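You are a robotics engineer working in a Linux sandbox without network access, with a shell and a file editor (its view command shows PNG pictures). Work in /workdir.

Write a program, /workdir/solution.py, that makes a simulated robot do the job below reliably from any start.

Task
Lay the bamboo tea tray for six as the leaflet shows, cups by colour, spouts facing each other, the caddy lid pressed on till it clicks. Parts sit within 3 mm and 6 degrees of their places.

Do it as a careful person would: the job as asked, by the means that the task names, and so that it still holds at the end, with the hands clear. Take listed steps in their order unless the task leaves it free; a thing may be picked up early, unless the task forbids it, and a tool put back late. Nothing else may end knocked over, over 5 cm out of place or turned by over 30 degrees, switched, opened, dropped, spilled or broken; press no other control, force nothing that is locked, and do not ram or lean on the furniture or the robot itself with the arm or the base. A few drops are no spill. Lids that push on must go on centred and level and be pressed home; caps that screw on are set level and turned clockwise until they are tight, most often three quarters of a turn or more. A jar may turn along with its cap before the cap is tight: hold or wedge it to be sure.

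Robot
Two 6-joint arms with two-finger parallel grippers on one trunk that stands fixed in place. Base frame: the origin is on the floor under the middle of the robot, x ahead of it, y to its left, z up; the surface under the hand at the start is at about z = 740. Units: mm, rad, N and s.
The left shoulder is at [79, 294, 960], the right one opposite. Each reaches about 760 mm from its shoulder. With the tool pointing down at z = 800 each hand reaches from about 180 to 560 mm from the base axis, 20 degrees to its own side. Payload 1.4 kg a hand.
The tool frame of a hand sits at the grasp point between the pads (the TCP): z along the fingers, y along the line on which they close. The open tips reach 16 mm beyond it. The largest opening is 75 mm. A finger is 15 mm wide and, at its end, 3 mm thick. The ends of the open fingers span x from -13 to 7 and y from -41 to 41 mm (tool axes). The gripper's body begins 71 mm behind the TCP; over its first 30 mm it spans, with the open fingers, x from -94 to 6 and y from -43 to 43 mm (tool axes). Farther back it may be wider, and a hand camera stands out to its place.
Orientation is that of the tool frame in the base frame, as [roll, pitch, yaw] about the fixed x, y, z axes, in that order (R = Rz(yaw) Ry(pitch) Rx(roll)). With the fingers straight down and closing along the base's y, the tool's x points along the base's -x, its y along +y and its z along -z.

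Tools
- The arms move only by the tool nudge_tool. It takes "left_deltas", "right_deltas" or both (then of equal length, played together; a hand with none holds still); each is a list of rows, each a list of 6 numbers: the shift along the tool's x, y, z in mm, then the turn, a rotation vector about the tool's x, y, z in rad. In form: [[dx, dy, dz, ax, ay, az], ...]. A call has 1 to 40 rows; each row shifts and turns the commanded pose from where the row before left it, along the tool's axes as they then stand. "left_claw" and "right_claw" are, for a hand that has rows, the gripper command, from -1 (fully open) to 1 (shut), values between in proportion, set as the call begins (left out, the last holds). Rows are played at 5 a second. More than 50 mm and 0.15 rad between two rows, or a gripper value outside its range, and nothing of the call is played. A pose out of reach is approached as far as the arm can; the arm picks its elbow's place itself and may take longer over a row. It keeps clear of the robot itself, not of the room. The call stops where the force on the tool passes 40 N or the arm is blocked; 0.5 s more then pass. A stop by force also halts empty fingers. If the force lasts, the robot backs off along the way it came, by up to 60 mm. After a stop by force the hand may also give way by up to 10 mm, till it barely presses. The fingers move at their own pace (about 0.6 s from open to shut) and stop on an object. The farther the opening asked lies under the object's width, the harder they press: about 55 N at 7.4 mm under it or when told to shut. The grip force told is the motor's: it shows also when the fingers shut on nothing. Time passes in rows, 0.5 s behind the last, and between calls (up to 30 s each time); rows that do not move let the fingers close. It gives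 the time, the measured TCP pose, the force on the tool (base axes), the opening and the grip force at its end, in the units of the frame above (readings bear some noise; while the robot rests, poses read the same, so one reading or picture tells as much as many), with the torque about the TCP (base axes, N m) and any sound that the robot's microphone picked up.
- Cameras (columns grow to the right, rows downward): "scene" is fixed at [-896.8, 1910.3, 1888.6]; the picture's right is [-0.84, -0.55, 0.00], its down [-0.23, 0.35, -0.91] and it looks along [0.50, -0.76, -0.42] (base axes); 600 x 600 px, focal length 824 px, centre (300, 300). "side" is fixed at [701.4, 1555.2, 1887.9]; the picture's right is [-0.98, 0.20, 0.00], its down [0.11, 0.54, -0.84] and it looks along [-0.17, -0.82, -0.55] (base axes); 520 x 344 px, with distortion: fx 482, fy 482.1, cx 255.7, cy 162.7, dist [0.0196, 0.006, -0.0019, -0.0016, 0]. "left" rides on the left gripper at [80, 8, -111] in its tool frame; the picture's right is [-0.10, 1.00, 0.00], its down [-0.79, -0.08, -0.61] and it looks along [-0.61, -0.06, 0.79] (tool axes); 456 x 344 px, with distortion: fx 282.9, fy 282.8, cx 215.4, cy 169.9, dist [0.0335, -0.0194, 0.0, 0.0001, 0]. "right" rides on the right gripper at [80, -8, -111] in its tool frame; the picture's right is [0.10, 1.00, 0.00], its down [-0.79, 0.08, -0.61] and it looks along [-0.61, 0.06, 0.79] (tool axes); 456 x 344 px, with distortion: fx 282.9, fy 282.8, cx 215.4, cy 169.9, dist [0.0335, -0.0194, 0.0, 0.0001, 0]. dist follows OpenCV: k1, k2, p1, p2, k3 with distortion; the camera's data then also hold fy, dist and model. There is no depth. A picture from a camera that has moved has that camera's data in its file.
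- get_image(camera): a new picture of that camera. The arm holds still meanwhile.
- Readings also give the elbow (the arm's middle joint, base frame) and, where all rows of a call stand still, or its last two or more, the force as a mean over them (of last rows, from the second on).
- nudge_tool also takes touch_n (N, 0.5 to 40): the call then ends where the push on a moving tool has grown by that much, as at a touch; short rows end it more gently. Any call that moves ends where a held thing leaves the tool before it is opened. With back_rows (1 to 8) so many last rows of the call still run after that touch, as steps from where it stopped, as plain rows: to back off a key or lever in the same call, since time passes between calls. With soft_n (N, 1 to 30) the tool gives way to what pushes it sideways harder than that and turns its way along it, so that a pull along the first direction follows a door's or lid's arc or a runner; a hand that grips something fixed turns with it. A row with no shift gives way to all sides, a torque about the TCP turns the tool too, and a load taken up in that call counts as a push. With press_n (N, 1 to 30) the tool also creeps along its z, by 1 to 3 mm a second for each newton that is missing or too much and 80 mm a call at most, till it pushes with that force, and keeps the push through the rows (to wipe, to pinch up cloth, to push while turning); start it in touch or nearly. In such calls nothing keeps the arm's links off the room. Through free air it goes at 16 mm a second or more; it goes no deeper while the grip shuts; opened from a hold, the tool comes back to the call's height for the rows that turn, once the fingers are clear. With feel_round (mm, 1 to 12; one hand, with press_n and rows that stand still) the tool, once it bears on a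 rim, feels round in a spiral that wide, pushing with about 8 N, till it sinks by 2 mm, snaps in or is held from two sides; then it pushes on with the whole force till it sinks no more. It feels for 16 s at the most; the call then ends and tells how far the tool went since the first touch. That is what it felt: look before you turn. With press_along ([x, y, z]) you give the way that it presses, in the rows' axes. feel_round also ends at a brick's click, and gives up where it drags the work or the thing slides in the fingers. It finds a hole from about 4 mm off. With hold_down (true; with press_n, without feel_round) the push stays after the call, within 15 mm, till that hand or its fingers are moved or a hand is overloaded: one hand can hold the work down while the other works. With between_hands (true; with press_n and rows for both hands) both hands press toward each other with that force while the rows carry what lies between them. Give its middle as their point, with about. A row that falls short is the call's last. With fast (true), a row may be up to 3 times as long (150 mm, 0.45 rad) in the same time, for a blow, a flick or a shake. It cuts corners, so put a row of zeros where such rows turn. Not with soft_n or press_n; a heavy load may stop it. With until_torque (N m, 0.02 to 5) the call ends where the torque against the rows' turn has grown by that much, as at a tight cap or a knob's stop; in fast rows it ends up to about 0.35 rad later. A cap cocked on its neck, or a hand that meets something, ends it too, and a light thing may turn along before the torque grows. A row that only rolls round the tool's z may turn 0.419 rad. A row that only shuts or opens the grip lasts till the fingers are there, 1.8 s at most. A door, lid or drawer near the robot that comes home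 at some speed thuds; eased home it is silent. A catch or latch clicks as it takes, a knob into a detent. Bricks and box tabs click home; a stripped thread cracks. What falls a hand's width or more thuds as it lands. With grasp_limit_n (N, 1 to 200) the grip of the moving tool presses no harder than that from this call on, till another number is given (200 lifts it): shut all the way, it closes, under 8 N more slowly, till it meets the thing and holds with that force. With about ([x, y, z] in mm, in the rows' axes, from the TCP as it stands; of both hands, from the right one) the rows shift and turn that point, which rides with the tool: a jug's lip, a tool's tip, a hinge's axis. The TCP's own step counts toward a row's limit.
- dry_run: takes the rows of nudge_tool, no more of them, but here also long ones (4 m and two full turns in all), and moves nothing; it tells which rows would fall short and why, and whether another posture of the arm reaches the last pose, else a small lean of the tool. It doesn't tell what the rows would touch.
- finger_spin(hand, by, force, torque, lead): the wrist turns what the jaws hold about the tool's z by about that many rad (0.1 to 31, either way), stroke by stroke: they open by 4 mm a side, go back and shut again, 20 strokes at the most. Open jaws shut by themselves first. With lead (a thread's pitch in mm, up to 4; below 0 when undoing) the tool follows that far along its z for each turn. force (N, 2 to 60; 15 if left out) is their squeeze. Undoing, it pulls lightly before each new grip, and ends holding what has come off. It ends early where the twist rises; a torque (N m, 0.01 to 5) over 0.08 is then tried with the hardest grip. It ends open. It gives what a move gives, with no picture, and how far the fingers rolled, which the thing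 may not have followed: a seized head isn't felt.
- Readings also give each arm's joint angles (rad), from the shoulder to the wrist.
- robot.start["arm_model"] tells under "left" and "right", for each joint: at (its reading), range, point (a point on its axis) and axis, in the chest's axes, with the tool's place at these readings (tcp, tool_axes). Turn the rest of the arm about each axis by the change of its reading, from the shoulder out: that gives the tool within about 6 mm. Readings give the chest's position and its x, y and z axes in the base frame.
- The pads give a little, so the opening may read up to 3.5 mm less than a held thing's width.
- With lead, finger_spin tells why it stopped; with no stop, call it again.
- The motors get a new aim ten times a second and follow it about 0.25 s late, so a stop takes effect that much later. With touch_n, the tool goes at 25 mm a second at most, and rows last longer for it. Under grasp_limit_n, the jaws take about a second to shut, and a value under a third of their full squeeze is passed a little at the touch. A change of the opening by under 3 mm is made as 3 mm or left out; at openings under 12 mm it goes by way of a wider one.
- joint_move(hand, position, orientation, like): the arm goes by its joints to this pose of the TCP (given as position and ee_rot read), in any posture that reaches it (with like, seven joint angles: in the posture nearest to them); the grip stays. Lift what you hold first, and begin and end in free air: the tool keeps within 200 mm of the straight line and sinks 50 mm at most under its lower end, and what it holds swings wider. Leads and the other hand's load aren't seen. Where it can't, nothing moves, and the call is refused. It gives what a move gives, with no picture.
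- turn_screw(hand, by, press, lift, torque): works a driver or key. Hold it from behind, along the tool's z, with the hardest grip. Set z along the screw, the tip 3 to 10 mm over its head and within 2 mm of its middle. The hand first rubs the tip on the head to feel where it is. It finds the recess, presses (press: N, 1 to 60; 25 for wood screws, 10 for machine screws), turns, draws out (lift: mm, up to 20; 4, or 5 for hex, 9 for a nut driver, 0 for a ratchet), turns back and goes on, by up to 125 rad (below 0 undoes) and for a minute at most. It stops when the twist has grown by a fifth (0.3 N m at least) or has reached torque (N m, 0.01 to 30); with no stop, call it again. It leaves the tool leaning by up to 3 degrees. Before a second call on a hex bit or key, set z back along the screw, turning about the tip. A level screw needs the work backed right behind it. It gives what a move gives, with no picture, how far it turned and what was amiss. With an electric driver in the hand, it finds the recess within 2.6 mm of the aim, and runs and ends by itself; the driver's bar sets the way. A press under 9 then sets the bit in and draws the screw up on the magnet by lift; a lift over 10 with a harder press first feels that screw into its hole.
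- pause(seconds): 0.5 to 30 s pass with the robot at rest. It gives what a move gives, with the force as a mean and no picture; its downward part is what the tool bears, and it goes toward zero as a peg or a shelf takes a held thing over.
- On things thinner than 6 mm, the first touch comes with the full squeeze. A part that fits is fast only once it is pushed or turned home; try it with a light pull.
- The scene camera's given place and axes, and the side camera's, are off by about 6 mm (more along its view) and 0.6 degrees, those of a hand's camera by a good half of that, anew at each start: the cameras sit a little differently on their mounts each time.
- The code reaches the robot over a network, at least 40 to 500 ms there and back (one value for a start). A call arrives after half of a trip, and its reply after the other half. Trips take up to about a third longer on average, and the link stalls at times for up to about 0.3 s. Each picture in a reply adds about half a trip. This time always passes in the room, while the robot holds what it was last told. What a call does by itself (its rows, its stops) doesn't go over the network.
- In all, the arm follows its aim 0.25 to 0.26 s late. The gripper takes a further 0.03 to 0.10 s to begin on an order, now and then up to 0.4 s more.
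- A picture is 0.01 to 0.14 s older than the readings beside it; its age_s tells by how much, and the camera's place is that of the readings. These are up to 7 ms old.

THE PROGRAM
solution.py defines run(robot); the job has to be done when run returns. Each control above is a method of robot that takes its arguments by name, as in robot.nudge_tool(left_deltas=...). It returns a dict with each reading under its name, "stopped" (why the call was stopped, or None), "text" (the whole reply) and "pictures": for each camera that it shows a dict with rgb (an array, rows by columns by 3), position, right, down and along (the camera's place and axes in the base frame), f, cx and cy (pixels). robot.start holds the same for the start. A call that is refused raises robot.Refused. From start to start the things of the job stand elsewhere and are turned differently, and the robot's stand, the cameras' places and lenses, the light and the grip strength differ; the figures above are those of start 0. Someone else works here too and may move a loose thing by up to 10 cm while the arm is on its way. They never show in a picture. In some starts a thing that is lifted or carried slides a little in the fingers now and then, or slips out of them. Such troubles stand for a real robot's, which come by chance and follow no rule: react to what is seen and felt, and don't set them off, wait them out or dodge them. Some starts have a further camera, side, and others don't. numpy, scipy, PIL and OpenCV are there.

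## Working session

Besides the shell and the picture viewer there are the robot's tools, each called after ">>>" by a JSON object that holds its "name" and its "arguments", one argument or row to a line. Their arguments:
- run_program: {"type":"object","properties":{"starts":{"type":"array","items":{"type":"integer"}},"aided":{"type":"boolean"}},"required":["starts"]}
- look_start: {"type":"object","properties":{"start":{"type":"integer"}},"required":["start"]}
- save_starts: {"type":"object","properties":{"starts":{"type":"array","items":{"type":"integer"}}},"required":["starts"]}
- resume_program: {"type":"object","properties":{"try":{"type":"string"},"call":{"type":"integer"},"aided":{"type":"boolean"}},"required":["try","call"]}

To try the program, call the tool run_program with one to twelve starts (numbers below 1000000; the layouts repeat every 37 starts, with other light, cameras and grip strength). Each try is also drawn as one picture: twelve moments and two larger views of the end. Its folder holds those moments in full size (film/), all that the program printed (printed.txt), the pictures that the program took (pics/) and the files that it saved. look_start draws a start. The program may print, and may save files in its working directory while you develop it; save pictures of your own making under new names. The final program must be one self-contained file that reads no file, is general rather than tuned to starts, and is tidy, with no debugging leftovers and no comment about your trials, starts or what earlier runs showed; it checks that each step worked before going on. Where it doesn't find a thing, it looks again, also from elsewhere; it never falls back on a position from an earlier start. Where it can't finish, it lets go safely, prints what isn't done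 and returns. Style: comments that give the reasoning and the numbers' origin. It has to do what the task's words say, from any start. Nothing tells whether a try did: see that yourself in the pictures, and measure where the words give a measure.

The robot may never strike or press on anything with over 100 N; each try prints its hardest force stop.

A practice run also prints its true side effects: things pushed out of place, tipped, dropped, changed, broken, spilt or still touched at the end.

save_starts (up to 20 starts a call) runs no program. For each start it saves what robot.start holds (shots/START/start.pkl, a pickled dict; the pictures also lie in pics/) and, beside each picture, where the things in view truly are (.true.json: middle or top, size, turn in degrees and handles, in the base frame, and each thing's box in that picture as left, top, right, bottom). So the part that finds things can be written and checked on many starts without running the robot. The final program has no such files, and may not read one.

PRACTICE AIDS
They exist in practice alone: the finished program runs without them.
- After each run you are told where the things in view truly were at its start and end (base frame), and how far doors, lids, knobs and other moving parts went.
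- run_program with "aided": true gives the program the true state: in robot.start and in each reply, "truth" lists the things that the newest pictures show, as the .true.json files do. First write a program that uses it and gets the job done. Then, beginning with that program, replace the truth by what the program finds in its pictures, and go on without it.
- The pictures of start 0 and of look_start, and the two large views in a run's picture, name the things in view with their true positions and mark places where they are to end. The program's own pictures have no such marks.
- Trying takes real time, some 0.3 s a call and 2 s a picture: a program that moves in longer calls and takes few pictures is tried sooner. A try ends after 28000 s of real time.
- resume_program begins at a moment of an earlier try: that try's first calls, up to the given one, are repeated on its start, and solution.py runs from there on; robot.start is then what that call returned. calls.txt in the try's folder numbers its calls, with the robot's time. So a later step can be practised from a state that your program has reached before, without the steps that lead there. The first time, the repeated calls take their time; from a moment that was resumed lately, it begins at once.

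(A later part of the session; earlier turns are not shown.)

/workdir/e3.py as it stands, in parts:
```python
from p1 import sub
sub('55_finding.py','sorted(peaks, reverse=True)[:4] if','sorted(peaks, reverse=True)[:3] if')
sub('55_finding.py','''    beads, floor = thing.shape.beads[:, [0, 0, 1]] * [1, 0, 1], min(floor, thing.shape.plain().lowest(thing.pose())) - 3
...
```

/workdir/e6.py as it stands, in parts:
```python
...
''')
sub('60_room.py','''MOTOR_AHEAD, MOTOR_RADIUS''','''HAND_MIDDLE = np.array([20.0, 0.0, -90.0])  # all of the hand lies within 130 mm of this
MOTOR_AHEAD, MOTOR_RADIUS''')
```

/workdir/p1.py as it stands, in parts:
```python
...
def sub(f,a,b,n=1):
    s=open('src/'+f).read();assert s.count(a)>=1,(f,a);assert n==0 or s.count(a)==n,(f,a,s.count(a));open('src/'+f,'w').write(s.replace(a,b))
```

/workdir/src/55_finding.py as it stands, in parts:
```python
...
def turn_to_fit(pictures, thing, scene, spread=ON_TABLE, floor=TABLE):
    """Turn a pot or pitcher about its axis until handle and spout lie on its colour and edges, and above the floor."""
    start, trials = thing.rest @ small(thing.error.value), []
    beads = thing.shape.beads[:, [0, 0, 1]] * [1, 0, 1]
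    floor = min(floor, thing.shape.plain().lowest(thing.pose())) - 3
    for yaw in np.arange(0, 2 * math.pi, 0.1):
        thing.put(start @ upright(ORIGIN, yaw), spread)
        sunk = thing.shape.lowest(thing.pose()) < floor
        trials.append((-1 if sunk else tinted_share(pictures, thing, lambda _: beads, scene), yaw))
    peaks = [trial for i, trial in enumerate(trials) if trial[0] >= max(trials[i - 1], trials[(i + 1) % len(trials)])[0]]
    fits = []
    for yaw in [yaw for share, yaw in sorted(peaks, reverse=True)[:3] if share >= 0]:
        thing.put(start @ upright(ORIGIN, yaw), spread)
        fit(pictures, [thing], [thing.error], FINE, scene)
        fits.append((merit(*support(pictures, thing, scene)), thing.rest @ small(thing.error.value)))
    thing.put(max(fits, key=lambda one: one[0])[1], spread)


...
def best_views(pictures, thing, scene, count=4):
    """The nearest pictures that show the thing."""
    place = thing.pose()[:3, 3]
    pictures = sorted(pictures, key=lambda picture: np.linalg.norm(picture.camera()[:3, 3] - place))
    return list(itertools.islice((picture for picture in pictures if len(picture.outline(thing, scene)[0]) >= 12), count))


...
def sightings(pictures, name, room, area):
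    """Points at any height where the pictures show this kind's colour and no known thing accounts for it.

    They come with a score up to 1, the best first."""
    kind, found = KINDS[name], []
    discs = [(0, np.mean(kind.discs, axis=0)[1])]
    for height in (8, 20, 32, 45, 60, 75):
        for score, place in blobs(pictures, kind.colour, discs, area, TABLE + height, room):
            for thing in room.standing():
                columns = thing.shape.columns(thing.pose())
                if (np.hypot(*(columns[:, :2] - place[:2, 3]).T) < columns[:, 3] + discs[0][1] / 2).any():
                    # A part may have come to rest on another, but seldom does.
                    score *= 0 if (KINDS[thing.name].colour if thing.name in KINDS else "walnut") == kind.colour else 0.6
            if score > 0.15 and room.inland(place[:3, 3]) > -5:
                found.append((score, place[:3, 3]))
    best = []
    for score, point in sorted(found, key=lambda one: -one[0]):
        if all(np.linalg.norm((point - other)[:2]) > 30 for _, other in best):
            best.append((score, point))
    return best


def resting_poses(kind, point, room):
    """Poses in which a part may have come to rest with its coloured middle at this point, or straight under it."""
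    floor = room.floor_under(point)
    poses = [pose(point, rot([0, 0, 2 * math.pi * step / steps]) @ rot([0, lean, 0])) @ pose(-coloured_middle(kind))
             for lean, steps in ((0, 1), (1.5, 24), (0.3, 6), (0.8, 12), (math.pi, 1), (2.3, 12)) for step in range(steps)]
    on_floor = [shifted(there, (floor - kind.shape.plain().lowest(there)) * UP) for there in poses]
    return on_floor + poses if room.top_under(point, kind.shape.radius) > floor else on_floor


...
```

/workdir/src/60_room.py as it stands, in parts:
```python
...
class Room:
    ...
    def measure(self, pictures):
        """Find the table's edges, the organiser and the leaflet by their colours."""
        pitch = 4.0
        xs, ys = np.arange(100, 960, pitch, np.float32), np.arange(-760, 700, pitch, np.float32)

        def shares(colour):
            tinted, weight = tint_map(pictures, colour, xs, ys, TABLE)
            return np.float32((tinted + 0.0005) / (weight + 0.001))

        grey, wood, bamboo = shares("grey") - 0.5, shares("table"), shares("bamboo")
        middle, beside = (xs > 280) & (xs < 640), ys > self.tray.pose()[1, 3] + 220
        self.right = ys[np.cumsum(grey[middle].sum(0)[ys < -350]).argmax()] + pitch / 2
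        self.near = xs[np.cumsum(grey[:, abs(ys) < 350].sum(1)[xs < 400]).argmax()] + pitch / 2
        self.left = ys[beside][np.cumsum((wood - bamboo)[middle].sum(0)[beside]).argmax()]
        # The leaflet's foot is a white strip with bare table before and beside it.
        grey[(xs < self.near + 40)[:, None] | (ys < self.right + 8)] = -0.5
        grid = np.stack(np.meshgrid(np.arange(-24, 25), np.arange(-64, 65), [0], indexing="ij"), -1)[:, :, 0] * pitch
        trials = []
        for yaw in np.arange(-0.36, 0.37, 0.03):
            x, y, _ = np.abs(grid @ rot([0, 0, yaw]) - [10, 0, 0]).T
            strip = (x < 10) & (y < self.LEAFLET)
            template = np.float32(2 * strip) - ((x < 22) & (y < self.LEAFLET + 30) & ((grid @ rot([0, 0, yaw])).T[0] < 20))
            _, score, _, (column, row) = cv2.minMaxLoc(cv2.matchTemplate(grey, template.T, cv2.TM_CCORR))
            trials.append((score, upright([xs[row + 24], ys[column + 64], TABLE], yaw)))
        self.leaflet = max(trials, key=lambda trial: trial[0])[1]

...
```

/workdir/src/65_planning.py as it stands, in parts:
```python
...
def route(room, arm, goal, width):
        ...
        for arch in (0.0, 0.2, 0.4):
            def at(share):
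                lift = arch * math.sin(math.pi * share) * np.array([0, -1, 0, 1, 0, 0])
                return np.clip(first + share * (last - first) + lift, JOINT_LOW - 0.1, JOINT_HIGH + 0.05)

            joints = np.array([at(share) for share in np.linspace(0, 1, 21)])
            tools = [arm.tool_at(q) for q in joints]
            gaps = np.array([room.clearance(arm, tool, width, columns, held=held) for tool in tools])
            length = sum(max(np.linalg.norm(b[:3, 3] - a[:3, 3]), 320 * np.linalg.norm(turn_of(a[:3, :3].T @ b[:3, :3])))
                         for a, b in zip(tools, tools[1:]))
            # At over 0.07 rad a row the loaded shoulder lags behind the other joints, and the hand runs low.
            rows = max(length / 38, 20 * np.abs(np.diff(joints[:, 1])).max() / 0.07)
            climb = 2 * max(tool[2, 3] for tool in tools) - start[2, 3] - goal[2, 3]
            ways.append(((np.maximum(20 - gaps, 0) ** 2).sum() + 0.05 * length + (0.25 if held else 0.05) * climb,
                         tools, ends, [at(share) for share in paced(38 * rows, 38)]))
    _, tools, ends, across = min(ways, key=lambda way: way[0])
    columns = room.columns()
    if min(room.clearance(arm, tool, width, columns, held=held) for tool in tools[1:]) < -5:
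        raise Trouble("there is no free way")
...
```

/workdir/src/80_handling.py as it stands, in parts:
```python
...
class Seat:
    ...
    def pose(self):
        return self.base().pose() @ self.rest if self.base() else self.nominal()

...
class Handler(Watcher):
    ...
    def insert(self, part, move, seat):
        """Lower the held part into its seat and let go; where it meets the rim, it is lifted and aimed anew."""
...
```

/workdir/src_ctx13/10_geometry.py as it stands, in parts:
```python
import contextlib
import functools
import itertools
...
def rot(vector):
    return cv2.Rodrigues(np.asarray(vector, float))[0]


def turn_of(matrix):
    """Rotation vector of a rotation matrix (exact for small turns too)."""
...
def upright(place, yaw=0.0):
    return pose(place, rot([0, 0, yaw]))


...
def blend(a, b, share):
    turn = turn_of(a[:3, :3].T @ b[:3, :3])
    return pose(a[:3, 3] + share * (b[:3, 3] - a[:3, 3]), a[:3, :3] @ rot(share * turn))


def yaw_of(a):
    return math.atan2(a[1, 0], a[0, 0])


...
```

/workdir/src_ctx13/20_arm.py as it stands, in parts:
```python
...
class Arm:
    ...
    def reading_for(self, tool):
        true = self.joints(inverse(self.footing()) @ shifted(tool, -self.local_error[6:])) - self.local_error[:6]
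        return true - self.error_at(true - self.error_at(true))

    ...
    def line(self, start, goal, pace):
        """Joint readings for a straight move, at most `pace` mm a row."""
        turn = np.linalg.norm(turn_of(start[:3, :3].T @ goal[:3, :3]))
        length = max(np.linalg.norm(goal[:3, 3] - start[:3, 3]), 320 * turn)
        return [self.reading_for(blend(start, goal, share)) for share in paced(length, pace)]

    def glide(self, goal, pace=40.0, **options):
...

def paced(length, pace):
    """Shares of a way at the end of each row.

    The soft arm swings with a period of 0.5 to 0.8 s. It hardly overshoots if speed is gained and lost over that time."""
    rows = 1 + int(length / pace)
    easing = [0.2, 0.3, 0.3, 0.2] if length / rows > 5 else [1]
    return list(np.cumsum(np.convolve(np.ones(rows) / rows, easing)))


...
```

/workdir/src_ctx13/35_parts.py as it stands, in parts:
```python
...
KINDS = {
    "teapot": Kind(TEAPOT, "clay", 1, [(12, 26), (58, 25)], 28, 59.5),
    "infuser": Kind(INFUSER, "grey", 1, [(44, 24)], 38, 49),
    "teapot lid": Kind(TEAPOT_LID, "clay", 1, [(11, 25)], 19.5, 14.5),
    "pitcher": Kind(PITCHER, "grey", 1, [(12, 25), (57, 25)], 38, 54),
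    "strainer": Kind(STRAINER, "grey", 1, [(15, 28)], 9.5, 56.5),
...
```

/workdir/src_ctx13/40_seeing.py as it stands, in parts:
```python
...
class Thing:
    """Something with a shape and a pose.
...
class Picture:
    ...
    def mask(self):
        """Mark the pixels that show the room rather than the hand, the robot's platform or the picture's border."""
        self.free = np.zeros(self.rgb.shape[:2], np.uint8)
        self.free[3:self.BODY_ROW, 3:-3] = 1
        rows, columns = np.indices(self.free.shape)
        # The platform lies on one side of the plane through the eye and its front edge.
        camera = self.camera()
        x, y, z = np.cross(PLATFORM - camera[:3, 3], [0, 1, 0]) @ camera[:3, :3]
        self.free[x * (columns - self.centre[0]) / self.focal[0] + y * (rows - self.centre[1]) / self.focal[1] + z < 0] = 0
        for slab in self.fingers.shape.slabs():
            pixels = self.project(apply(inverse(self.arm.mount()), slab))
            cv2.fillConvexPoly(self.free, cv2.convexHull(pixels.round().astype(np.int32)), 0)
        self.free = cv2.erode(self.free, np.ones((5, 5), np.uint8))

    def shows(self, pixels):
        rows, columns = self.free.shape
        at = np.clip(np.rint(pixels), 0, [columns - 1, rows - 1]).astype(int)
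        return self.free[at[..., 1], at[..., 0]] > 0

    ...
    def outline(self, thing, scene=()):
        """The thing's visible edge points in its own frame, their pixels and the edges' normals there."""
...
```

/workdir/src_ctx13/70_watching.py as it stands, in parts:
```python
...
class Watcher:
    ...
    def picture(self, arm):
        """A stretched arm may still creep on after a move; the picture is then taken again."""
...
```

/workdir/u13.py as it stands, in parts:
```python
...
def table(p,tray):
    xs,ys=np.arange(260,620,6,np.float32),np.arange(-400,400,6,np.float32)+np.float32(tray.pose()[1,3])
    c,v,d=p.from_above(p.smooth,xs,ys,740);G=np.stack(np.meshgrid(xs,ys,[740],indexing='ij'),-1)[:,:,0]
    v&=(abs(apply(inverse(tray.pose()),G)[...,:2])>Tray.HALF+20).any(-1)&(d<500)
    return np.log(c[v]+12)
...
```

```bash
cd /workdir && cat src/80_handling.py
```

```text
# ---------------------------------------------------------------------------
# Handling: taking a part, setting it down or into its seat, pressing the caddy's lid home.
# ---------------------------------------------------------------------------

SQUEEZE = 35  # N; ample for the heaviest part, and still gentle to the thin ones
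OVERSHOOT = 2.0  # a part is lowered this much too far, which the soft arm turns into under 1 N
GENTLY, FIRMLY = 4.0, 11.0  # strides of lowering: to feel a touch, and to overcome the joints' or a seat's friction
HOP_HEIGHT = 4.5  # over a seat's mouth; the arm scatters by 1.2 mm in height
NEAR_ENOUGH = 2.1  # the task's 3 mm, less what a picture may err by and a part may shift as it is let go
FINGERTIPS = np.array([2.0, 0.0, 16.6])


class Seat:
    """Where a part belongs: a place on the tray, or a height in the part of the seat `under` it.

    The part goes in by `depth` and has `play` to each side."""

    def __init__(self, tray, name, place, depth, play, under=None, yaw=0.0):
        self.tray, self.name, self.rest, self.under = tray, name, upright(place, yaw), under
        self.depth, self.play = depth, play
        self.part, self.tries = None, 0

    def base(self):
        return self.under and self.under.part

    def nominal(self):
        return (self.under.nominal() if self.under else self.tray.pose()) @ self.rest

    def pose(self):
        return self.base().pose() @ self.rest if self.base() else self.nominal()

    def askew(self, part):
        """By how much a part with a spout is turned from its direction."""
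        return abs(yaw_of(inverse(self.nominal()) @ part.pose())) if part.shape.tubes else 0.0

    def takes(self, part, leniency=1.0):
        """Whether the part is down in this seat, within the task's 3 mm and 6 degrees."""
        there, place = part.pose(), self.pose()
        errors = [flat_distance(there, place) / 2.8, flat_distance(there, self.nominal()) / 2.7, lean_of(there) / 0.11,
                  abs(there[2, 3] - place[2, 3]) / min(self.depth / 2, 3.5), self.askew(part) / 0.09]
        return part.name == self.name and not part.hand and max(errors) < leniency

    def blocked_by(self, part):
        """Whether this part lies in the seat or too close to it."""
        place, columns = self.pose(), part.shape.columns(part.pose())
        apart = np.hypot(*(columns[:, :2] - place[:2, 3]).T) - columns[:, 3] - KINDS[self.name].shape.radius
        return bool(((apart < 12) & (columns[:, 2] > place[2, 3])).any())

    def aim(self, misses, heading):
        """How far off the seat's middle, as the pictures show it, to aim the part's foot.

        At first toward the leaflet's place, so that errors don't add up in a stack, but 1.1 mm clear of the rim.
        After `misses`, at which the part met the rim, it is where the part is likeliest to enter:
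        pictures err more along the camera's heading than across it."""
        if not misses:
            back = (self.nominal() - self.pose())[:3, 3] * [1, 1, 0]
            return back * np.clip((self.play - 1.1) / (np.linalg.norm(back) + 1e-9), 0, 1)
        errors = np.mgrid[-3:3.1:0.3, -3:3.1:0.3, :1].reshape(3, -1).T
        places = errors @ rot([0, 0, heading]).T

        def enters(offset, blur):
            return 1 / (1 + np.exp((np.hypot(*(places - offset).T[:2]) - self.play) / blur))

        odds = (1 + ((errors / [0.7, 0.4, 1]) ** 2).sum(1) / 4) ** -3
        for miss in misses:
            odds *= 1.02 - enters(miss, 0.15)
        return max(places, key=lambda place: odds @ enters(place, 0.3))


class Handler(Watcher):
    """Moves single parts, and checks each step by feel or by sight."""

    def give_up(self, arm, part, reason):
        """A part in doubt is looked at closely, or else set down and taken anew."""
        self.room.mishaps.append((arm, arm.tool(), FAILED))
        part.doubted = True
        raise Trouble(reason)

    @contextlib.contextmanager
    def then_rising(self, arm):
        """However the work down there ends, the hand goes straight up from it, slowly at first."""
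        try:
            yield
        finally:
            start = arm.aim()
            top = raised(arm, start, start[2, 3] + HOVER)
            self.went(arm, arm.steer([arm.reading_for(blend(start, top, share))
                                      for share in (0.05, 0.14, 0.3, 0.52, 0.78, 0.95, 1)]))

    def home_in(self, arm, point, place):
        """Bring a point of the tool frame to a place in free air, as the readings tell it."""
        for _ in range(4):
            self.went(arm, arm.hop(point, place))
            if np.linalg.norm((apply(arm.tool(), point) - place) / [1.5, 1.5, 4]) < 1:
                break

    def lower(self, arm, point, level, stride=GENTLY):
        """Lower a point of the tool frame to a level for as long as it follows; returns its height over that.

        The force readings are too rough to tell a touch. The command gets at most
        `stride` ahead of the point instead, which presses with a third of a newton for each mm."""
        stride *= max(1, flat_distance(arm.tool(), pose(arm.base)) / 480) ** 2  # a stretched arm is softer
        height, lag = apply(arm.tool(), point)[2] - level, 0.0
        while height > 0.8 and lag < 0.68 * stride:
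            drop = min(stride - lag, max(0.75 * height, min(height, 3)))
            self.went(arm, arm.step(point, -drop))
            sunk = height - (apply(arm.tool(), point)[2] - level)
            height, lag = height - sunk, drop - sunk + lag * (sunk < 0.7 * drop)
        return height

    def pick(self, part, move):
        arm, kind, planned = move.arm, KINDS[part.name], part.pose()
        pads = (kind.tips + 5) * UP
        self.travel(arm, raised(arm, move.grasp, move.grasp[2, 3] + hover_for(kind)), opening_for(kind))
        self.check(arm, part)
        shift = apply(part.pose(), pads) - apply(planned, pads)
        if np.linalg.norm(shift) > 6 or (part.shape.tubes and abs(yaw_of(inverse(planned) @ part.pose())) > 0.12):
            raise Trouble("the " + part.name + " has been moved")
        grasp = shifted(move.grasp, shift)
        clear = part.shape.columns(part.pose())[:, 2].max() + 3 - apply(grasp, FINGERTIPS)[2]
        with self.then_rising(arm):
            self.home_in(arm, ORIGIN, grasp[:3, 3] + clear * UP)
            if self.lower(arm, ORIGIN, grasp[2, 3], FIRMLY) > 4:
                self.give_up(arm, part, "a finger has met something")
            arm.grip(0, grasp_limit_n=SQUEEZE)
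            if abs(arm.width - kind.width) > 6:
                arm.grip(opening_for(kind))
                self.give_up(arm, part, "the fingers have missed the " + part.name)
            # Shutting has centred the part between the pads and laid it along them.
            tool, there = arm.tool(), part.pose()
            across, axis, middle = tool[:3, 1], there[:3, 2], apply(there, pads)
            there = about(middle, (axis @ across) * np.cross(across, axis)) @ there
            part.move(shifted(there, ((tool[:3, 3] - middle) @ across) * across), IN_HAND, hand=arm)
            arm.holds, part.false_alarms = part, 0
            # Lying down, it may have shown the spout's direction wrongly; it is stood up and looked at first.
            part.doubted = bool(part.shape.tubes) and lean_of(there) > FALLEN
            for either in self.arms:
                either.clicked = False

    def approach(self, arm, tool, height):
        """Glide to a height above this pose, unless the way the part now sits in the fingers rules it out."""
        part, above = arm.holds, shifted(tool, height * UP)
        columns = obstacles(self.room, part, part.pose(tool), with_tubes=False)
        if (not arm.reaches(tool, -0.04) or not arm.reaches(above, -0.04)
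                or self.room.clearance(arm, shifted(tool, 2 * UP), arm.width, columns, low=True) < 0):
            raise Trouble("the " + part.name + " has shifted in the fingers")
        self.went(arm, arm.glide(above, 15))

    def let_go(self, arm):
        part, arm.holds = arm.holds, None
        self.room.settle(part, part.pose(), LET_GO)
        arm.grip(min(OPENING, arm.width + 12))

    def verify(self, arm, part, place, play):
        """Look whether a part stands at its place, and put it in doubt if not.

        One picture hardly tells how far off a slim part is, so the test is whether
        it shows the part at the place about as well as in the pose that fits best."""
        picture = self.look(arm, part)
        scene, lean = [thing for thing in self.room.things if thing is not part], 0.005 * part.shape.height / part.shape.radius
        standing = Thing(part.name, part.shape, upright(place, yaw_of(part.pose())), (play / 2, play / 2, 0.8, lean, lean, 0.03))
        fit([picture], [standing], [standing.error], (6,) + FINE, scene)
        part.doubted = borne_out([picture], standing, scene) < max(PRESENT, 0.8 * borne_out([picture], part, scene))
        if not part.doubted:
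            self.room.settle(part, standing.pose(), SEEN)

    def set_down(self, part, move):
        """Set the held part down on a free spot; by feel alone if it isn't clear how it sits in the fingers."""
        arm = move.arm
        self.travel(arm, shifted(holding(part, move.spot, move.heading, move.lean), APPROACH * UP))
        self.look(arm)
        if self.room.tray.doubted:
            raise Trouble("the tray is not where it was")
        tool, doubt = holding(part, move.spot, move.heading, move.lean), 20 * part.doubted
        self.approach(arm, tool, APPROACH + doubt)
        with self.then_rising(arm):
            if self.lower(arm, ORIGIN, tool[2, 3] + 3 + doubt, FIRMLY) > 4:
                self.give_up(arm, part, "something is in the way of the " + part.name)
            self.lower(arm, ORIGIN, tool[2, 3] - OVERSHOOT)
            self.let_go(arm)
        if move.lean or doubt or part.shape.tubes:
            part.doubted = True
        else:
            self.verify(arm, part, [*part.pose()[:2, 3], move.spot[2, 3]], 6)
            there = part.pose()
            part.doubted |= abs(there[2, 3] - move.spot[2, 3]) > 3
            self.room.settle(part, upright([*there[:2, 3], move.spot[2, 3]], yaw_of(there)), SEEN)

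    def line_up(self, arm, seat, heading, aim):
        """Hop until a picture shows the held part straight and just over the seat's mouth."""
        part, held_up = arm.holds, 0
        for attempt in range(12):
            mouth, patience = shifted(seat.pose(), aim + seat.depth * UP), 1 + attempt / 8
            height = part.pose()[2, 3] - mouth[2, 3]
            straight = max(lean_of(part.pose()) / 0.025, seat.askew(part) / 0.035) < patience
            held_up = held_up + 1 if attempt and height > HOP_HEIGHT + 7 else 0
            if held_up == 2:
                self.lost += [(name, mouth[:3, 3]) for name in self.missing()]
                raise Trouble("something is in the way of the " + part.name)
            centred = flat_distance(part.pose(), mouth) < max(0.6, 0.45 * seat.play) + 0.1 * (attempt - 1)
            if attempt and straight and centred and not held_up:
                break
            if part.shape.tubes:
                heading = yaw_of(seat.nominal()) + heading_of(grip_on(part))
            if not straight or height > APPROACH:
                self.approach(arm, holding(part, shifted(seat.pose(), aim), heading), seat.depth + APPROACH)
                self.check(arm, base=seat.base())
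            self.went(arm, arm.hop(arm.foot(), seat.pose()[:3, 3] + aim + (seat.depth + HOP_HEIGHT) * UP))
            self.check(arm, base=seat.base())

    def insert(self, part, move, seat):
        """Lower the held part into its seat and let go; where it meets the rim, it is lifted and aimed anew."""
        arm, misses, drifts = move.arm, [], [ORIGIN]  # a stretched arm drifts aside on the way down, alike each time
        down = min(0.62 * seat.depth, 12)  # the fingertips may meet the rim before the part is all the way in
        spared = np.clip(seat.depth - 7.5, -OVERSHOOT, 2)  # a part that is well inside needn't be lowered all the way
        self.travel(arm, shifted(holding(part, seat.pose(), move.heading), (seat.depth + APPROACH) * UP))
        self.check(arm, base=seat.base())
        with self.then_rising(arm):
            for attempt in range(8):
                self.line_up(arm, seat, move.heading, seat.aim(misses, move.heading) - np.mean(drifts, axis=0))
                level, lined_up = seat.pose()[2, 3] + spared, (part.pose() - seat.pose())[:3, 3]
                if down < self.lower(arm, arm.foot(), level) + spared < seat.depth - 0.7:
                    self.lower(arm, arm.foot(), level, FIRMLY)  # it has begun to enter, and only rubs
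                self.check(arm, base=seat.base())
                offset = (part.pose() - seat.pose())[:3, 3]
                near = flat_distance(part.pose(), seat.nominal()) < NEAR_ENOUGH + 0.06 * attempt
                if arm.clicked or (offset[2] < down and near and seat.askew(part) < 0.06):
                    self.let_go(arm)
                    break
                # A foot that the rim has swung aside no longer tells where it came down.
                if lean_of(part.pose()) * (KINDS[part.name].tips + 5) < 2:
                    if down < offset[2] < seat.depth + 1.5:  # any higher, and it was only the joints' friction
                        misses.append(offset)
                    if not down < offset[2] < seat.depth - 0.7:  # there the seat's mouth has pushed it aside
                        drifts.append((offset - lined_up) * [1, 1, 0])
                self.went(arm, arm.step(arm.foot(), seat.depth + 10 - offset[2]))
            else:
                self.give_up(arm, part, "the " + part.name + " does not go into its seat")
        self.verify(arm, part, seat.pose()[:3, 3], seat.play)
        part.doubted |= not seat.takes(part)

    def press(self, seat):
        """Push on the lid's middle with the shut fingertips, step by step harder; True if it has clicked."""
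        lid = seat.part
        costs = {arm: grasp_costs(self.room, arm, lid, lid.pose()) for arm in self.arms}
        move = cheapest(best_move(arm, lid, cost, cost, lid.pose()) for arm, cost in costs.items())
        arm = move.arm

        def top(height):
            return apply(lid.pose(), lid.shape.height * UP) + height * UP

        self.travel(arm, pose(top(30), move.grasp[:3, :3]) @ pose(-FINGERTIPS), 0)
        self.check(arm, lid)
        with self.then_rising(arm):
            self.home_in(arm, FINGERTIPS, top(6))
            self.lower(arm, FINGERTIPS, top(-3)[2])
            for force in range(4, 33, 4):  # push fits take up to 30 N
                # The catch may take early, even while the lid is set on; a firm push after that brings it home.
                home = force >= 16 and any(either.clicked for either in self.arms)
                completed = arm.push(FINGERTIPS, force)
                if home or not completed:
                    break
            if completed:
                arm.push(FINGERTIPS, force / 2)
                arm.push(FINGERTIPS, 0)
        lid.doubted = not any(either.clicked for either in self.arms)
        return not lid.doubted
```

```bash
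cd /workdir && cat src/90_job.py; cat devdrv.py; cat smoke.py; cat p1.py
```

```text
# ---------------------------------------------------------------------------
# The job, in the leaflet's order.
# ---------------------------------------------------------------------------

LID_TRAVEL = 1.5  # the caddy's lid rests this much higher until it has clicked
TRIES = 14  # moves for the sake of one seat before it is passed over
SETBACKS = 40  # troubles in all before the job is given up


def leaflet_seats(tray):
    """The seats in the order of the steps. Heights, depths and plays follow from the parts' shapes."""
    seat, sunk = functools.partial(Seat, tray), Tray.DECK - Tray.FLOOR
    recesses = [(x, y, Tray.FLOOR) for x, y, _ in Tray.RECESSES]
    teapot = seat("teapot", recesses[0], sunk, 2.2)
    infuser = seat("infuser", 19.5 * UP, 42.4, 2.0, teapot)
    teapot_lid = seat("teapot lid", 38 * UP, 6.3, 2.1, infuser)
    pitcher = seat("pitcher", recesses[1], sunk, 1.9, yaw=math.pi)  # its spout faces the teapot's
    strainer = seat("strainer", 49 * UP, 9, 2.0, pitcher)
    caddy = seat("caddy", recesses[2], sunk, 1.45)
    caddy_lid = seat("caddy lid", (54 + LID_TRAVEL) * UP, 9.8 - LID_TRAVEL, 1.0, caddy)
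    brush = seat("brush", (*Tray.HOLDER, Tray.FLOOR), 21.1, 0.85)
    stands = [seat("stand", recess, sunk, 1.75) for recess in recesses[3:]]
    colours = "green", "white", "blue", "blue", "green", "white"  # the middle row, then the near one, from the left
    cups = [seat(colour + " cup", 11.2 * UP, 4.8, 2.3, stand) for colour, stand in zip(colours, stands)]
    return [teapot, infuser, teapot_lid, pitcher, strainer, caddy, caddy_lid, brush, *stands, *cups]


class Job(Handler):
    def __init__(self, robot):
        super().__init__(robot)
        self.seats, self.clicked, self.setbacks = [], False, 0

    def loose_parts(self):
        """The parts that are not in a seat yet; the brush's stand is no part of the set and stays where it is."""
        seated = [seat.part for seat in self.seats]
        return [thing for thing in self.room.things[2:] if thing not in seated and thing.name != "brush stand"]

    def pick_costs(self, part):
        """For each arm, the costs of taking the part; one that is held stays in that grasp."""
        if part.hand:
            costs = np.full((len(TILTS), len(HEADINGS)), np.inf)
            costs[:, np.cos(HEADINGS - heading_of(grip_on(part))).argmax()] = 0
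            return {part.hand: costs}
        return {arm: grasp_costs(self.room, arm, part, part.pose()) for arm in self.arms}

    def put_costs(self, seat):
        """For each arm, the costs of holding a part in the seat; stretched beyond 500 mm it steers less finely."""
        part, place = Thing(seat.name, KINDS[seat.name].shape), seat.pose()
        return {arm: grasp_costs(self.room, arm, part, place, seat.depth)
                + (max(0, flat_distance(place, pose(arm.base)) - 500) / 60 / seat.play) ** 2 for arm in self.arms}

    def choose(self, seat):
        """A part for this seat, such that the other seats of its kind can be served too; None if there is none."""
        parts = [part for part in self.loose_parts() if part.name == seat.name]
        parts = [part for part in parts if part.tray] or parts
        if len(parts) < 2:
            return next(iter(parts), None)
        others = [other for other in self.seats if other.name == seat.name and not other.part and other is not seat]
        seats, costs = [seat] + others[:len(parts) - 1], {}
        puts = {one: self.put_costs(one) for one in seats}
        for part in parts:
            picks = self.pick_costs(part) if lean_of(part.pose()) < FALLEN else {}
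            for one in seats:
                move = cheapest(best_move(arm, part, cost, puts[one][arm], one.pose()) for arm, cost in picks.items())
                costs[part, one] = min(move.cost, 2 * AWKWARD) * (1.01 if one is seat else 1)  # the awkward ones last
        return min(itertools.permutations(parts, len(seats)), key=lambda order: sum(map(costs.get, zip(order, seats))))[0]

    def plan(self, part, seat=None, wanted=None):
        """The next move for bringing a part to a seat, or only out of the way, as that of a `wanted` grasp.

        Its cost is infinite if there is none."""
        room = self.room
        if not part.hand and lean_of(part.pose()) > FALLEN:
            return righting_move(room, self.arms, part, part.pose())
        picks, puts, move = self.pick_costs(part), self.put_costs(seat) if seat else {}, Move(np.inf)
        if seat and not part.doubted:
            direct = {part.hand: held_costs(room, part, seat.pose(), seat.depth)} if part.hand else puts
            move = cheapest(best_move(arm, part, cost, direct[arm], seat.pose()) for arm, cost in picks.items())
        if move.cost > AWKWARD:
            spots = [spot for spot in free_spots(room, part, on_deck=bool(seat))
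                     if wanted is None or flat_distance(spot, wanted @ pose(HAND_MIDDLE)) > 170]
            for lean in leans_for(part.shape) if part.hand and move.cost == np.inf else [0.0]:
                move = cheapest([move, laying_move(room, self.arms, part, spots, lean) if abs(lean) == ON_SIDE
                                 else by_way_of_spot(room, part, spots, picks, puts, lean)])
                if move.cost < np.inf:
                    break
        return Move(np.inf) if seat and not part.hand and move.cost > DEAD_END else move

    def make_way(self, part, seat):
        """A loose part that keeps the hand from this one, and the move that takes it away.

        It is found by planning as if all other loose parts were gone."""
        room, things = self.room, self.room.things
        others = [other for other in self.loose_parts() if other is not part]
        room.things = [thing for thing in things if thing not in others]
        wanted = self.plan(part, seat)
        room.things = things
        for other in others if wanted.cost < np.inf else []:
            columns = other.shape.columns(other.pose())
            if room.clearance(wanted.arm, wanted.grasp, opening_for(KINDS[part.name]), columns, low=True) <= 1:
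                if (move := self.plan(other, wanted=wanted.grasp)).cost < np.inf:
                    return other, move
        return part, Move(np.inf)

    def serve(self, seat):
        """Make one move for this seat's sake; False if there is none to make."""
        loose = self.loose_parts()
        blockers = [part for part in loose if not part.hand and seat.blocked_by(part)]
        part = next((part for part in loose if part.hand), None)
        if not part:
            part = blockers[0] if blockers else self.choose(seat)
            if not part:
                return seat.name in self.missing() and self.search(seat.name)
            # Whatever lies on it comes off first.
            part = max((other for other in loose if overlap(other, part)),
                       key=lambda other: apply(other.pose(), other.shape.middle)[2])
        goal = seat if part.name == seat.name and set(blockers) <= {part} else None
        move = self.plan(part, goal)
        if move.cost == np.inf and not part.hand:
            part, move = self.make_way(part, goal)
        if move.cost == np.inf:
            return False
        if not part.hand:
            self.pick(part, move)
        if move.spot is not None:
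            self.set_down(part, move)
        elif move.heading is not None:
            self.insert(part, move, seat)
        return True

    def take_stock(self):
        """Clear up all doubts, and note which seats are filled."""
        self.clear_doubts()
        for seat in self.seats:
            supported = seat.base() or not seat.under
            if seat.part and not (supported and seat.part in self.room.things and seat.takes(seat.part, 1.25)):
                seat.part = None
                self.clicked &= seat.name != "caddy lid"
            for part in self.loose_parts() if supported and not seat.part else []:
                if seat.takes(part):
                    seat.part, there = part, part.pose()
                    self.room.settle(part, shifted(there, (seat.pose() - there)[2, 3] * UP), SEEN)

    def undone(self):
        return [seat for seat in self.seats if not seat.part or (seat.name == "caddy lid" and not self.clicked)]

    def work(self):
        """Fill the seats in their order, looking and planning anew after anything that goes wrong."""
        for seat in self.seats:
            seat.tries = 0
        while self.setbacks < SETBACKS:
            try:
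                self.take_stock()
                seats = [seat for seat in self.undone() if seat.tries < TRIES and (seat.base() or not seat.under)]
                if not seats:
                    return
                seat = seats[0]
                seat.tries += 1
                if seat.part and not any(arm.holds for arm in self.arms):
                    self.close_caddy(seat)
                elif not self.serve(seat):
                    seat.tries = TRIES
            except Trouble as trouble:
                self.setbacks += 1
                print(f"Trying again, as {trouble}.")

    def close_caddy(self, seat):
        seat.tries += 3
        self.clicked = self.press(seat)
        if self.clicked:
            self.room.settle(seat.part, shifted(seat.part.pose(), -LID_TRAVEL * UP), SEEN)

    def empty_hands(self):
        """Set down what a hand still holds: on a free spot, or failing that on whatever is under it."""
        for arm in self.arms:
            for _ in range(3):
                with contextlib.suppress(Trouble):
                    if arm.holds and (move := self.plan(arm.holds)).cost < np.inf:
                        self.set_down(arm.holds, move)
            if arm.holds:
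                with contextlib.suppress(Trouble), self.then_rising(arm):
                    arm.holds.doubted = True
                    self.lower(arm, arm.foot(), TABLE - OVERSHOOT, 8)
                    self.let_go(arm)

    def inspect(self):
        """Look the tray over, quarter by quarter."""
        for x, y in ((-80, 70), (-60, -60), (60, -60), (80, 70)):
            self.views_of(apply(self.room.tray.pose(), [x, y, 45]), CLOSE)
        self.take_stock()

    def do(self):
        if not any(self.survey() for _ in range(3)):
            print("Not done: the tray was not found.")
            return
        self.seats = leaflet_seats(self.room.tray)
        for _ in range(3):
            self.work()
            self.empty_hands()
            with contextlib.suppress(Trouble):
                self.inspect()
            if not self.undone():
                break
        for arm in self.arms:
            with contextlib.suppress(Trouble):
                self.drive(arm, arm.park)
        undone = ["the click of the " * bool(seat.part) + seat.name for seat in self.undone()]
        print("Not done: " + ", ".join(undone) + "." if undone else "The tray is laid.")


def run(robot):
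    Job(robot).do()


# ---- development driver (not part of the final program) ----
import pickle, traceback, time as _time
np.set_printoptions(precision=1, suppress=True, linewidth=200)
_LOG = []; _T = {"t": 0.0, "n": 0, "cap": 2100}; _OUT = []; _PR = []
class _Cap(BaseException): pass
def say(*a):
    _OUT.append("%6.1f #%d " % (_T["t"], _T["n"]) + " ".join(str(x) for x in a))
def _flush():
    open("dev.txt", "w").write("\n".join(_OUT) + "\n"); pickle.dump(_LOG, open("log.pkl", "wb"))
_print = print
def print(*a):
    say("PRINT", *a); _PR.append(" ".join(a))
class _Rob:
    def __init__(s, r):
        s._r = r; s.start = dict(r.start); s.Refused = r.Refused
        if "left" not in s.start.get("pictures", {}) or "right" not in s.start["pictures"]:
            s.start["pictures"] = {h: dict(position=apply(pose(s.start[h + "_position"], rpy(*s.start[h + "_ee_rot"])), [80.5, y, z])) for h, y, z in (("left", 7.8, -111.6), ("right", -7.9, -110))}
    def __getattr__(s, k):
        def f(**kw):
            if _T["t"] > _T["cap"]: raise _Cap()
            r = getattr(s._r, k)(**kw); _T["n"] += 1; _T["t"] = r.get("time_s", _T["t"])
            extra = [l for l in r["text"].split("\n") if ":" not in l or l.startswith(("sound", "heard"))]
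            if k == "pause": say("  PAUSE")
            if r["stopped"] or (extra and k != "get_image"): say("  REPLY", r["stopped"], extra)
            return r
        return f
def snap(j):
    T = j.room.things if j.room else []
    ix = lambda t: T.index(t) if t in T else None
    return dict(n=_T["n"], t=_T["t"],
        arms=[dict(q=a.q, goal=a.goal, command=a.command, trail=a.trail, width=a.width, local=a.local_error.copy(), mount=a.mount_error.value.copy(), joint=a.joint_error.value.copy(), colour=a.table_colour, holds=ix(a.holds)) for a in j.arms],
        things=[(t.name, t.rest, t.error.value.copy(), t.error.spread, t.hand and t.hand.name, bool(t.tray), t.false_alarms, t.doubted) for t in T],
        room={k: v for k, v in vars(j.room).items() if k not in ("tray", "things", "mishaps")} if j.room else None,
        clicked=j.clicked, seats=[ix(s.part) for s in j.seats])
def restore(j, s):
    arms = {a.name: a for a in j.arms}; T = []
    for name, rest, val, spread, hand, tray, fa, *d in s["things"]:
        t = Thing(name, Tray() if name == "tray" else HOLDER if name == "holder" else KINDS[name].shape, rest, spread, arms.get(hand), T[0] if tray else None)
        t.error.value = val.copy(); t.false_alarms = fa; t.doubted = bool(d and d[0]); T.append(t)
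    j.room = Room(T[0]); j.room.things = T; vars(j.room).update(s["room"]); j.seats = leaflet_seats(T[0])
    for a, d in zip(j.arms, s["arms"]):
        a.q, a.width, a.local_error, a.table_colour = d["q"], d["width"], np.r_[d["local"], 0, 0, 0][:9], d["colour"]
        a.goal, a.command, a.trail = d["goal"], d["command"], d.get("trail", d["goal"])
        a.mount_error.value, a.joint_error.value = d["mount"], d["joint"]; a.holds = None if d["holds"] is None else T[d["holds"]]
    for seat, i in zip(j.seats, s["seats"]): seat.part = None if i is None else T[i]
    j.clicked = s.get("clicked", False)
def _wrap(cls, name, before=None, after=None):
    old = getattr(cls, name)
    def f(self, *a, **k):
        c = before(self, *a, **k) if before else None
        r = old(self, *a, **k)
        if after: after(self, r, c, *a, **k)
        return r
    setattr(cls, name, f)
def _lb(j, arm, focus=None, **k):
    e = dict(kind="look", arm=arm.name, focus=j.room.things.index(focus) if focus else None, before=snap(j)); _LOG.append(e)
    return e, arm.tool(), focus and focus.pose(), arm.holds and inverse(arm.tool()) @ arm.holds.pose()
def _la(j, pic, c, arm, focus=None, **k):
    e, tool, f0, h0 = c; e["after"] = snap(j); S = j.room.things; pic.number = _T["n"]
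    txt = "  look tool%s" % (arm.tool() - tool)[:3, 3]
    if focus: txt += " focus%s sup %d/%d" % ((focus.pose() - f0)[:3, 3], *support([pic], focus, S))
    if arm.holds:
        h = inverse(arm.tool()) @ arm.holds.pose()
        txt += " held%s%s sup %d/%d" % ((h - h0)[:3, 3], np.degrees(turn_of(h[:3, :3] @ h0[:3, :3].T)), *support([pic], arm.holds, S))
        if _T.get("seat"):
            o = arm.holds.pose(); g = _T["seat"].pose(); d = (o - g)[:3, 3] @ rot([0, 0, arm.q[0]])
            txt += " | over seat(rad,tan,z)%s lean %.1f" % (d - _T["seat"].depth * UP, np.degrees(lean_of(o)))
    say(txt, "tray %d/%d" % support([pic], S[0], S), [t.name for t in S if t.doubted] or "")
_wrap(Watcher, "look", _lb, _la)
def _pa(j, m, c, p, seat=None, wanted=None):
    _T["seat"] = seat if m.spot is None else None
    say("PLAN", p.name, p.pose()[:3, 3], "held" if p.hand else "", m.arm and m.arm.name, "cost %.1f" % m.cost, "" if m.grasp is None else "tilt %.2f" % tilt_of(m.grasp), "" if m.spot is None else "via %s lean %.2f" % (m.spot[:3, 3], m.lean), "RIGHTING" if m.heading is None else "")
_wrap(Job, "plan", None, _pa)
def _fb(j, seat):
    _LOG.append(dict(kind="fill", seat=j.seats.index(seat), before=snap(j))); _flush()
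_wrap(Job, "serve", _fb)
_wrap(Arm, "grip", None, lambda a, r, c, w, **k: say("  grip", round(w), "->", a.width, "force", a.force))
def _ca(a, r, c, goals, **k):
    e = (apply(a.tool(), a.foot()) - apply(a.aim(), a.foot())) @ rot([0, 0, a.q[0]])
    say("  move", len(goals), "sh %.2f" % a.q[1], _T.get("kind", ""), "err", e, "turn %.0f" % (1000 * np.linalg.norm(turn_of(a.tool()[:3, :3] @ a.aim()[:3, :3].T))))
_wrap(Arm, "follow", None, _ca)
def _sa(j, r, c, part, move, seat):
    o = inverse(seat.pose()) @ part.pose()
    say("SITS", part.name, not part.doubted, o[:3, 3], "nominal %.1f" % flat_distance(part.pose(), seat.nominal()), "lean %.1f" % np.degrees(lean_of(o)), "yaw %.1f" % np.degrees(yaw_of(o)) if part.shape.tubes else "", "hops", _T.get("hops"), "dips", _T.get("dips"))
_wrap(Handler, "insert", lambda j, *a: _T.update(dips=0, hops=0), _sa)
_wrap(Handler, "line_up", lambda j, arm, seat, h, aim: (_T.update(dips=_T.get("dips", 0) + 1), say("  line up", aim, "q", 100 * arm.q)))
_wrap(Arm, "hop", lambda a, *r: _T.update(hops=_T.get("hops", 0) + 1, kind="hop"))
_wrap(Arm, "step", lambda a, *r: _T.update(kind="step"))
_wrap(Arm, "steer", lambda a, *r, **k: _T.update(kind="steer"))
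_wrap(Handler, "lower", None, lambda j, r, c, *a: say("  lower %.1f" % r))
_wrap(Arm, "push", None, lambda a, r, c, p, f: say("  push", f, a.force))
_wrap(Handler, "press", None, lambda j, r, c, *a: say("PRESS", r))
_wrap(Watcher, "survey", None, lambda j, r, c: say("SURVEY", r, j.room and (j.missing(), j.room.tray.pose()[:2, 3], round(np.degrees(yaw_of(j.room.tray.pose()))))))
def _eb(j, p, *a):
    _LOG.append(dict(kind="examine", name=p.name, pose=p.pose(), before=snap(j))); return p.pose()
_wrap(Watcher, "examine", _eb, lambda j, r, c, p, *a: say("EXAMINED", p.name, r, c[:3, 3], "->", p.pose()[:3, 3], "lean %.0f" % np.degrees(lean_of(p.pose()))))
_wrap(Watcher, "relocate_tray", lambda j: j.room.tray.pose(), lambda j, r, c: say("TRAY", (j.room.tray.pose() - c)[:3, 3], "%.1f" % np.degrees(yaw_of(inverse(c) @ j.room.tray.pose()))))
_wrap(Watcher, "search", lambda j, *w: say("SEARCH", *w), lambda j, r, c, *w: say("SEARCHED", r, j.missing()))
def run(robot):
    j = Job(_Rob(robot))
    try:
        DEV(j)
    except (Exception, _Cap):
        say(traceback.format_exc()); _print(traceback.format_exc()[-400:])
    _LOG.append(dict(kind="end", before=snap(j)))
    _flush(); _print("t=%.0f" % _T["t"], "troubles", len(_PR) - 1, _PR[-1:] )
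def DEV(j): j.do()
import pickle,numpy as np,runpy,os
os.chdir('/tmp')
class R:
    class Refused(Exception):pass
    start=pickle.load(open('/workdir/shots/0/start.pkl','rb'));n=0
    def nudge_tool(s,**k): return dict(s.start,stopped=None)
    def pause(s,**k): print('pause');return dict(s.start,stopped=None)
    def get_image(s,camera):
        s.n+=1
        if s.n>6: raise ValueError('enough')
        return dict(stopped=None,text='',pictures={camera:s.start['pictures'][camera]})
runpy.run_path('/workdir/solution.py')['run'](R());print('ok')
import re
def sub(f,a,b,n=1):
    s=open('src/'+f).read();assert s.count(a)>=1,(f,a);assert n==0 or s.count(a)==n,(f,a,s.count(a));open('src/'+f,'w').write(s.replace(a,b))
```

```bash
cd /workdir && cp -r src src_ctx14 && cat > /tmp/tidy.py <<'EOF'
import sys; sys.path.insert(0,'/workdir')
from p1 import sub
sub('10_geometry.py','import contextlib\n','''"""Lay the bamboo tea tray for six, as its leaflet shows.

Both hand cameras first survey the table. The known shapes of fingers, tray and parts are fitted to the edges
in those pictures, which tells where everything stands and by how much each arm's readings are off.
The parts then go to their seats in the leaflet's order. Each is looked at before it is taken, lined up over
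its seat by sight, lowered by feel and looked at again; whatever has moved or fallen is searched for anew.
"""

import contextlib
''')
sub('40_seeing.py','''        self.free[x * (columns - self.centre[0]) / self.focal[0] + y * (rows - self.centre[1]) / self.focal[1] + z < 0] = 0
''','''        side = x * (columns - self.centre[0]) / self.focal[0] + y * (rows - self.centre[1]) / self.focal[1] + z
        self.free[side < 0] = 0
''')
sub('55_finding.py','''             for lean, steps in ((0, 1), (1.5, 24), (0.3, 6), (0.8, 12), (math.pi, 1), (2.3, 12)) for step in range(steps)]
''','''             for lean, steps in ((0, 1), (1.5, 24), (0.3, 6), (0.8, 12), (math.pi, 1), (2.3, 12))
             for step in range(steps)]
''')
sub('60_room.py','''            x, y, _ = np.abs(grid @ rot([0, 0, yaw]) - [10, 0, 0]).T
            strip = (x < 10) & (y < self.LEAFLET)
            template = np.float32(2 * strip) - ((x < 22) & (y < self.LEAFLET + 30) & ((grid @ rot([0, 0, yaw])).T[0] < 20))
''','''            behind, across, _ = (grid @ rot([0, 0, yaw])).T
            strip = (np.abs(behind - 10) < 10) & (np.abs(across) < self.LEAFLET)
            template = np.float32(2 * strip) - ((behind > -12) & (behind < 20) & (np.abs(across) < self.LEAFLET + 30))
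''')
sub('80_handling.py','''        scene, lean = [thing for thing in self.room.things if thing is not part], 0.005 * part.shape.height / part.shape.radius
        standing = Thing(part.name, part.shape, upright(place, yaw_of(part.pose())), (play / 2, play / 2, 0.8, lean, lean, 0.03))
''','''        scene = [thing for thing in self.room.things if thing is not part]
        lean = 0.005 * part.shape.height / part.shape.radius
        spread = (play / 2, play / 2, 0.8, lean, lean, 0.03)
        standing = Thing(part.name, part.shape, upright(place, yaw_of(part.pose())), spread)
''')
EOF
python3 /tmp/tidy.py && ./build.sh final && python3 smoke.py 2>&1 | tail -3; awk 'length>120{print FILENAME": "FNR": "length}' src/*.py; python3 -m pyflakes solution.py 2>&1 | head; tail -c 200 src/10_geometry.py | od -c | tail -3
```

```text
2554 solution.py
    if s.n>6: raise ValueError('enough')
              ^^^^^^^^^^^^^^^^^^^^^^^^^^
ValueError: enough
src/20_arm.py: 263: 122
src/55_finding.py: 108: 121
src/55_finding.py: 131: 122
src/55_finding.py: 217: 121
src/65_planning.py: 241: 121
src/90_job.py: 66: 122
python3.13: No module named pyflakes
0000260   a   g   a   i   n       a   n   d       r   e   t   r   i   e
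0000300   s   .   "   "   "  \n  \n  \n
0000310
```

```bash
cd /workdir && cat > /tmp/tidy2.py <<'EOF'
import sys; sys.path.insert(0,'/workdir')
from p1 import sub
sub('20_arm.py','''    The soft arm swings with a period of 0.5 to 0.8 s. It hardly overshoots if speed is gained and lost over that time."""''',
'''    The soft arm swings with a period of 0.5 to 0.8 s, and hardly overshoots if speed is gained and lost as slowly."""''')
sub('55_finding.py','''    peaks = [trial for i, trial in enumerate(trials) if trial[0] >= max(trials[i - 1], trials[(i + 1) % len(trials)])[0]]
''','''    peaks = [one for i, one in enumerate(trials) if one[0] >= max(trials[i - 1], trials[(i + 1) % len(trials)])[0]]
''')
sub('55_finding.py','''    return list(itertools.islice((picture for picture in pictures if len(picture.outline(thing, scene)[0]) >= 12), count))
''','''    showing = (picture for picture in pictures if len(picture.outline(thing, scene)[0]) >= 12)
    return list(itertools.islice(showing, count))
''')
sub('55_finding.py','''                    score *= 0 if (KINDS[thing.name].colour if thing.name in KINDS else "walnut") == kind.colour else 0.6
''','''                    colour = KINDS[thing.name].colour if thing.name in KINDS else "walnut"
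                    score *= 0 if colour == kind.colour else 0.6
''')
sub('65_planning.py','''            length = sum(max(np.linalg.norm(b[:3, 3] - a[:3, 3]), 320 * np.linalg.norm(turn_of(a[:3, :3].T @ b[:3, :3])))
                         for a, b in zip(tools, tools[1:]))
''','''            length = sum(way_between(a, b) for a, b in zip(tools, tools[1:]))
''')
sub('20_arm.py','''        turn = np.linalg.norm(turn_of(start[:3, :3].T @ goal[:3, :3]))
        length = max(np.linalg.norm(goal[:3, 3] - start[:3, 3]), 320 * turn)
        return [self.reading_for(blend(start, goal, share)) for share in paced(length, pace)]
''','''        return [self.reading_for(blend(start, goal, share)) for share in paced(way_between(start, goal), pace)]
''')
sub('20_arm.py','''def paced(length, pace):
''','''def way_between(a, b):
    """The length of a move between two poses; a radian counts as 320 mm, as in the limits of a row."""
    return max(np.linalg.norm(b[:3, 3] - a[:3, 3]), 320 * np.linalg.norm(turn_of(a[:3, :3].T @ b[:3, :3])))


def paced(length, pace):
''')
sub('90_job.py','''        return min(itertools.permutations(parts, len(seats)), key=lambda order: sum(map(costs.get, zip(order, seats))))[0]
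''','''        orders = itertools.permutations(parts, len(seats))
        return min(orders, key=lambda order: sum(map(costs.get, zip(order, seats))))[0]
''')
sub('90_job.py','''            except Trouble as trouble:
                self.setbacks += 1
''','''            except (Trouble, np.linalg.LinAlgError) as trouble:  # a degenerate fit is a failed step like any other
                self.setbacks += 1
''')
EOF
python3 /tmp/tidy2.py && ./build.sh && python3 smoke.py 2>&1 | tail -2; awk 'length>120{print FILENAME": "FNR": "length}' src/*.py; cat ex35.py; cat mksnap.py; grep -n "fill\|PLAN" runs/034_start54/dev.txt | tail -8
```

```text
2668 solution.py
t=0 troubles -1 []
ok
def DEV(j):
    restore(j,SNAP); _T["cap"]=SNAP["t"]+400
    j.seats=j.seats[:3]; j.work(); j.views_of(j.seats[2].nominal()[:3,3],CLOSE,1)
# mksnap.py run look_n|fill:seat [extra.py]  -> snap.py (embeds the snapshot)
import sys,pickle,base64,zlib
L=pickle.load(open(f'/workdir/runs/{sys.argv[1]}/log.pkl','rb'))
if sys.argv[2].startswith('fill:'): s=[e['before'] for e in L if e['kind']=='fill' and e['seat']==int(sys.argv[2][5:])][0]
else: s=[e['after'] for e in L if e['kind']=='look' and 'after' in e and e['after']['n']==int(sys.argv[2])][0]
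print('call',s['n'])
open('/workdir/snap.py','w').write('import base64,zlib\nSNAP=pickle.loads(zlib.decompress(base64.b64decode(%r)))\n_T["n"]=SNAP["n"]\n'%base64.b64encode(zlib.compress(pickle.dumps(s)))+''.join(open(f).read() for f in sys.argv[3:]))
705:1140.5 #621 PLAN white cup [433.4 184.9 740.1]  left cost 1.6 tilt 0.50  
737:1196.2 #648 PLAN blue cup [522.1 181.9 740.1]  left cost 0.2 tilt 0.10  
767:1243.6 #673 PLAN green cup [ 467.3 -404.   739.8]  right cost 0.2 tilt 0.10  
804:1305.9 #705 PLAN white cup [350.6 233.3 740.1]  right cost 2.4 tilt 0.70  
863:1402.8 #758 PLAN white cup [ 397.5 -204.1  832.1] held right cost 3.3 tilt -0.30 via [ 460. -340.  740.] lean 0.14 
882:1448.1 #773 PLAN white cup [ 455.2 -338.5  740. ]  right cost 0.1 tilt 0.10  
917:1499.2 #803 PLAN stand [ 690.7 -529.8  740.1]  None cost inf   RIGHTING
927:1525.0 #813 PLAN stand [ 690.7 -529.8  740.1]  None cost inf   RIGHTING
```

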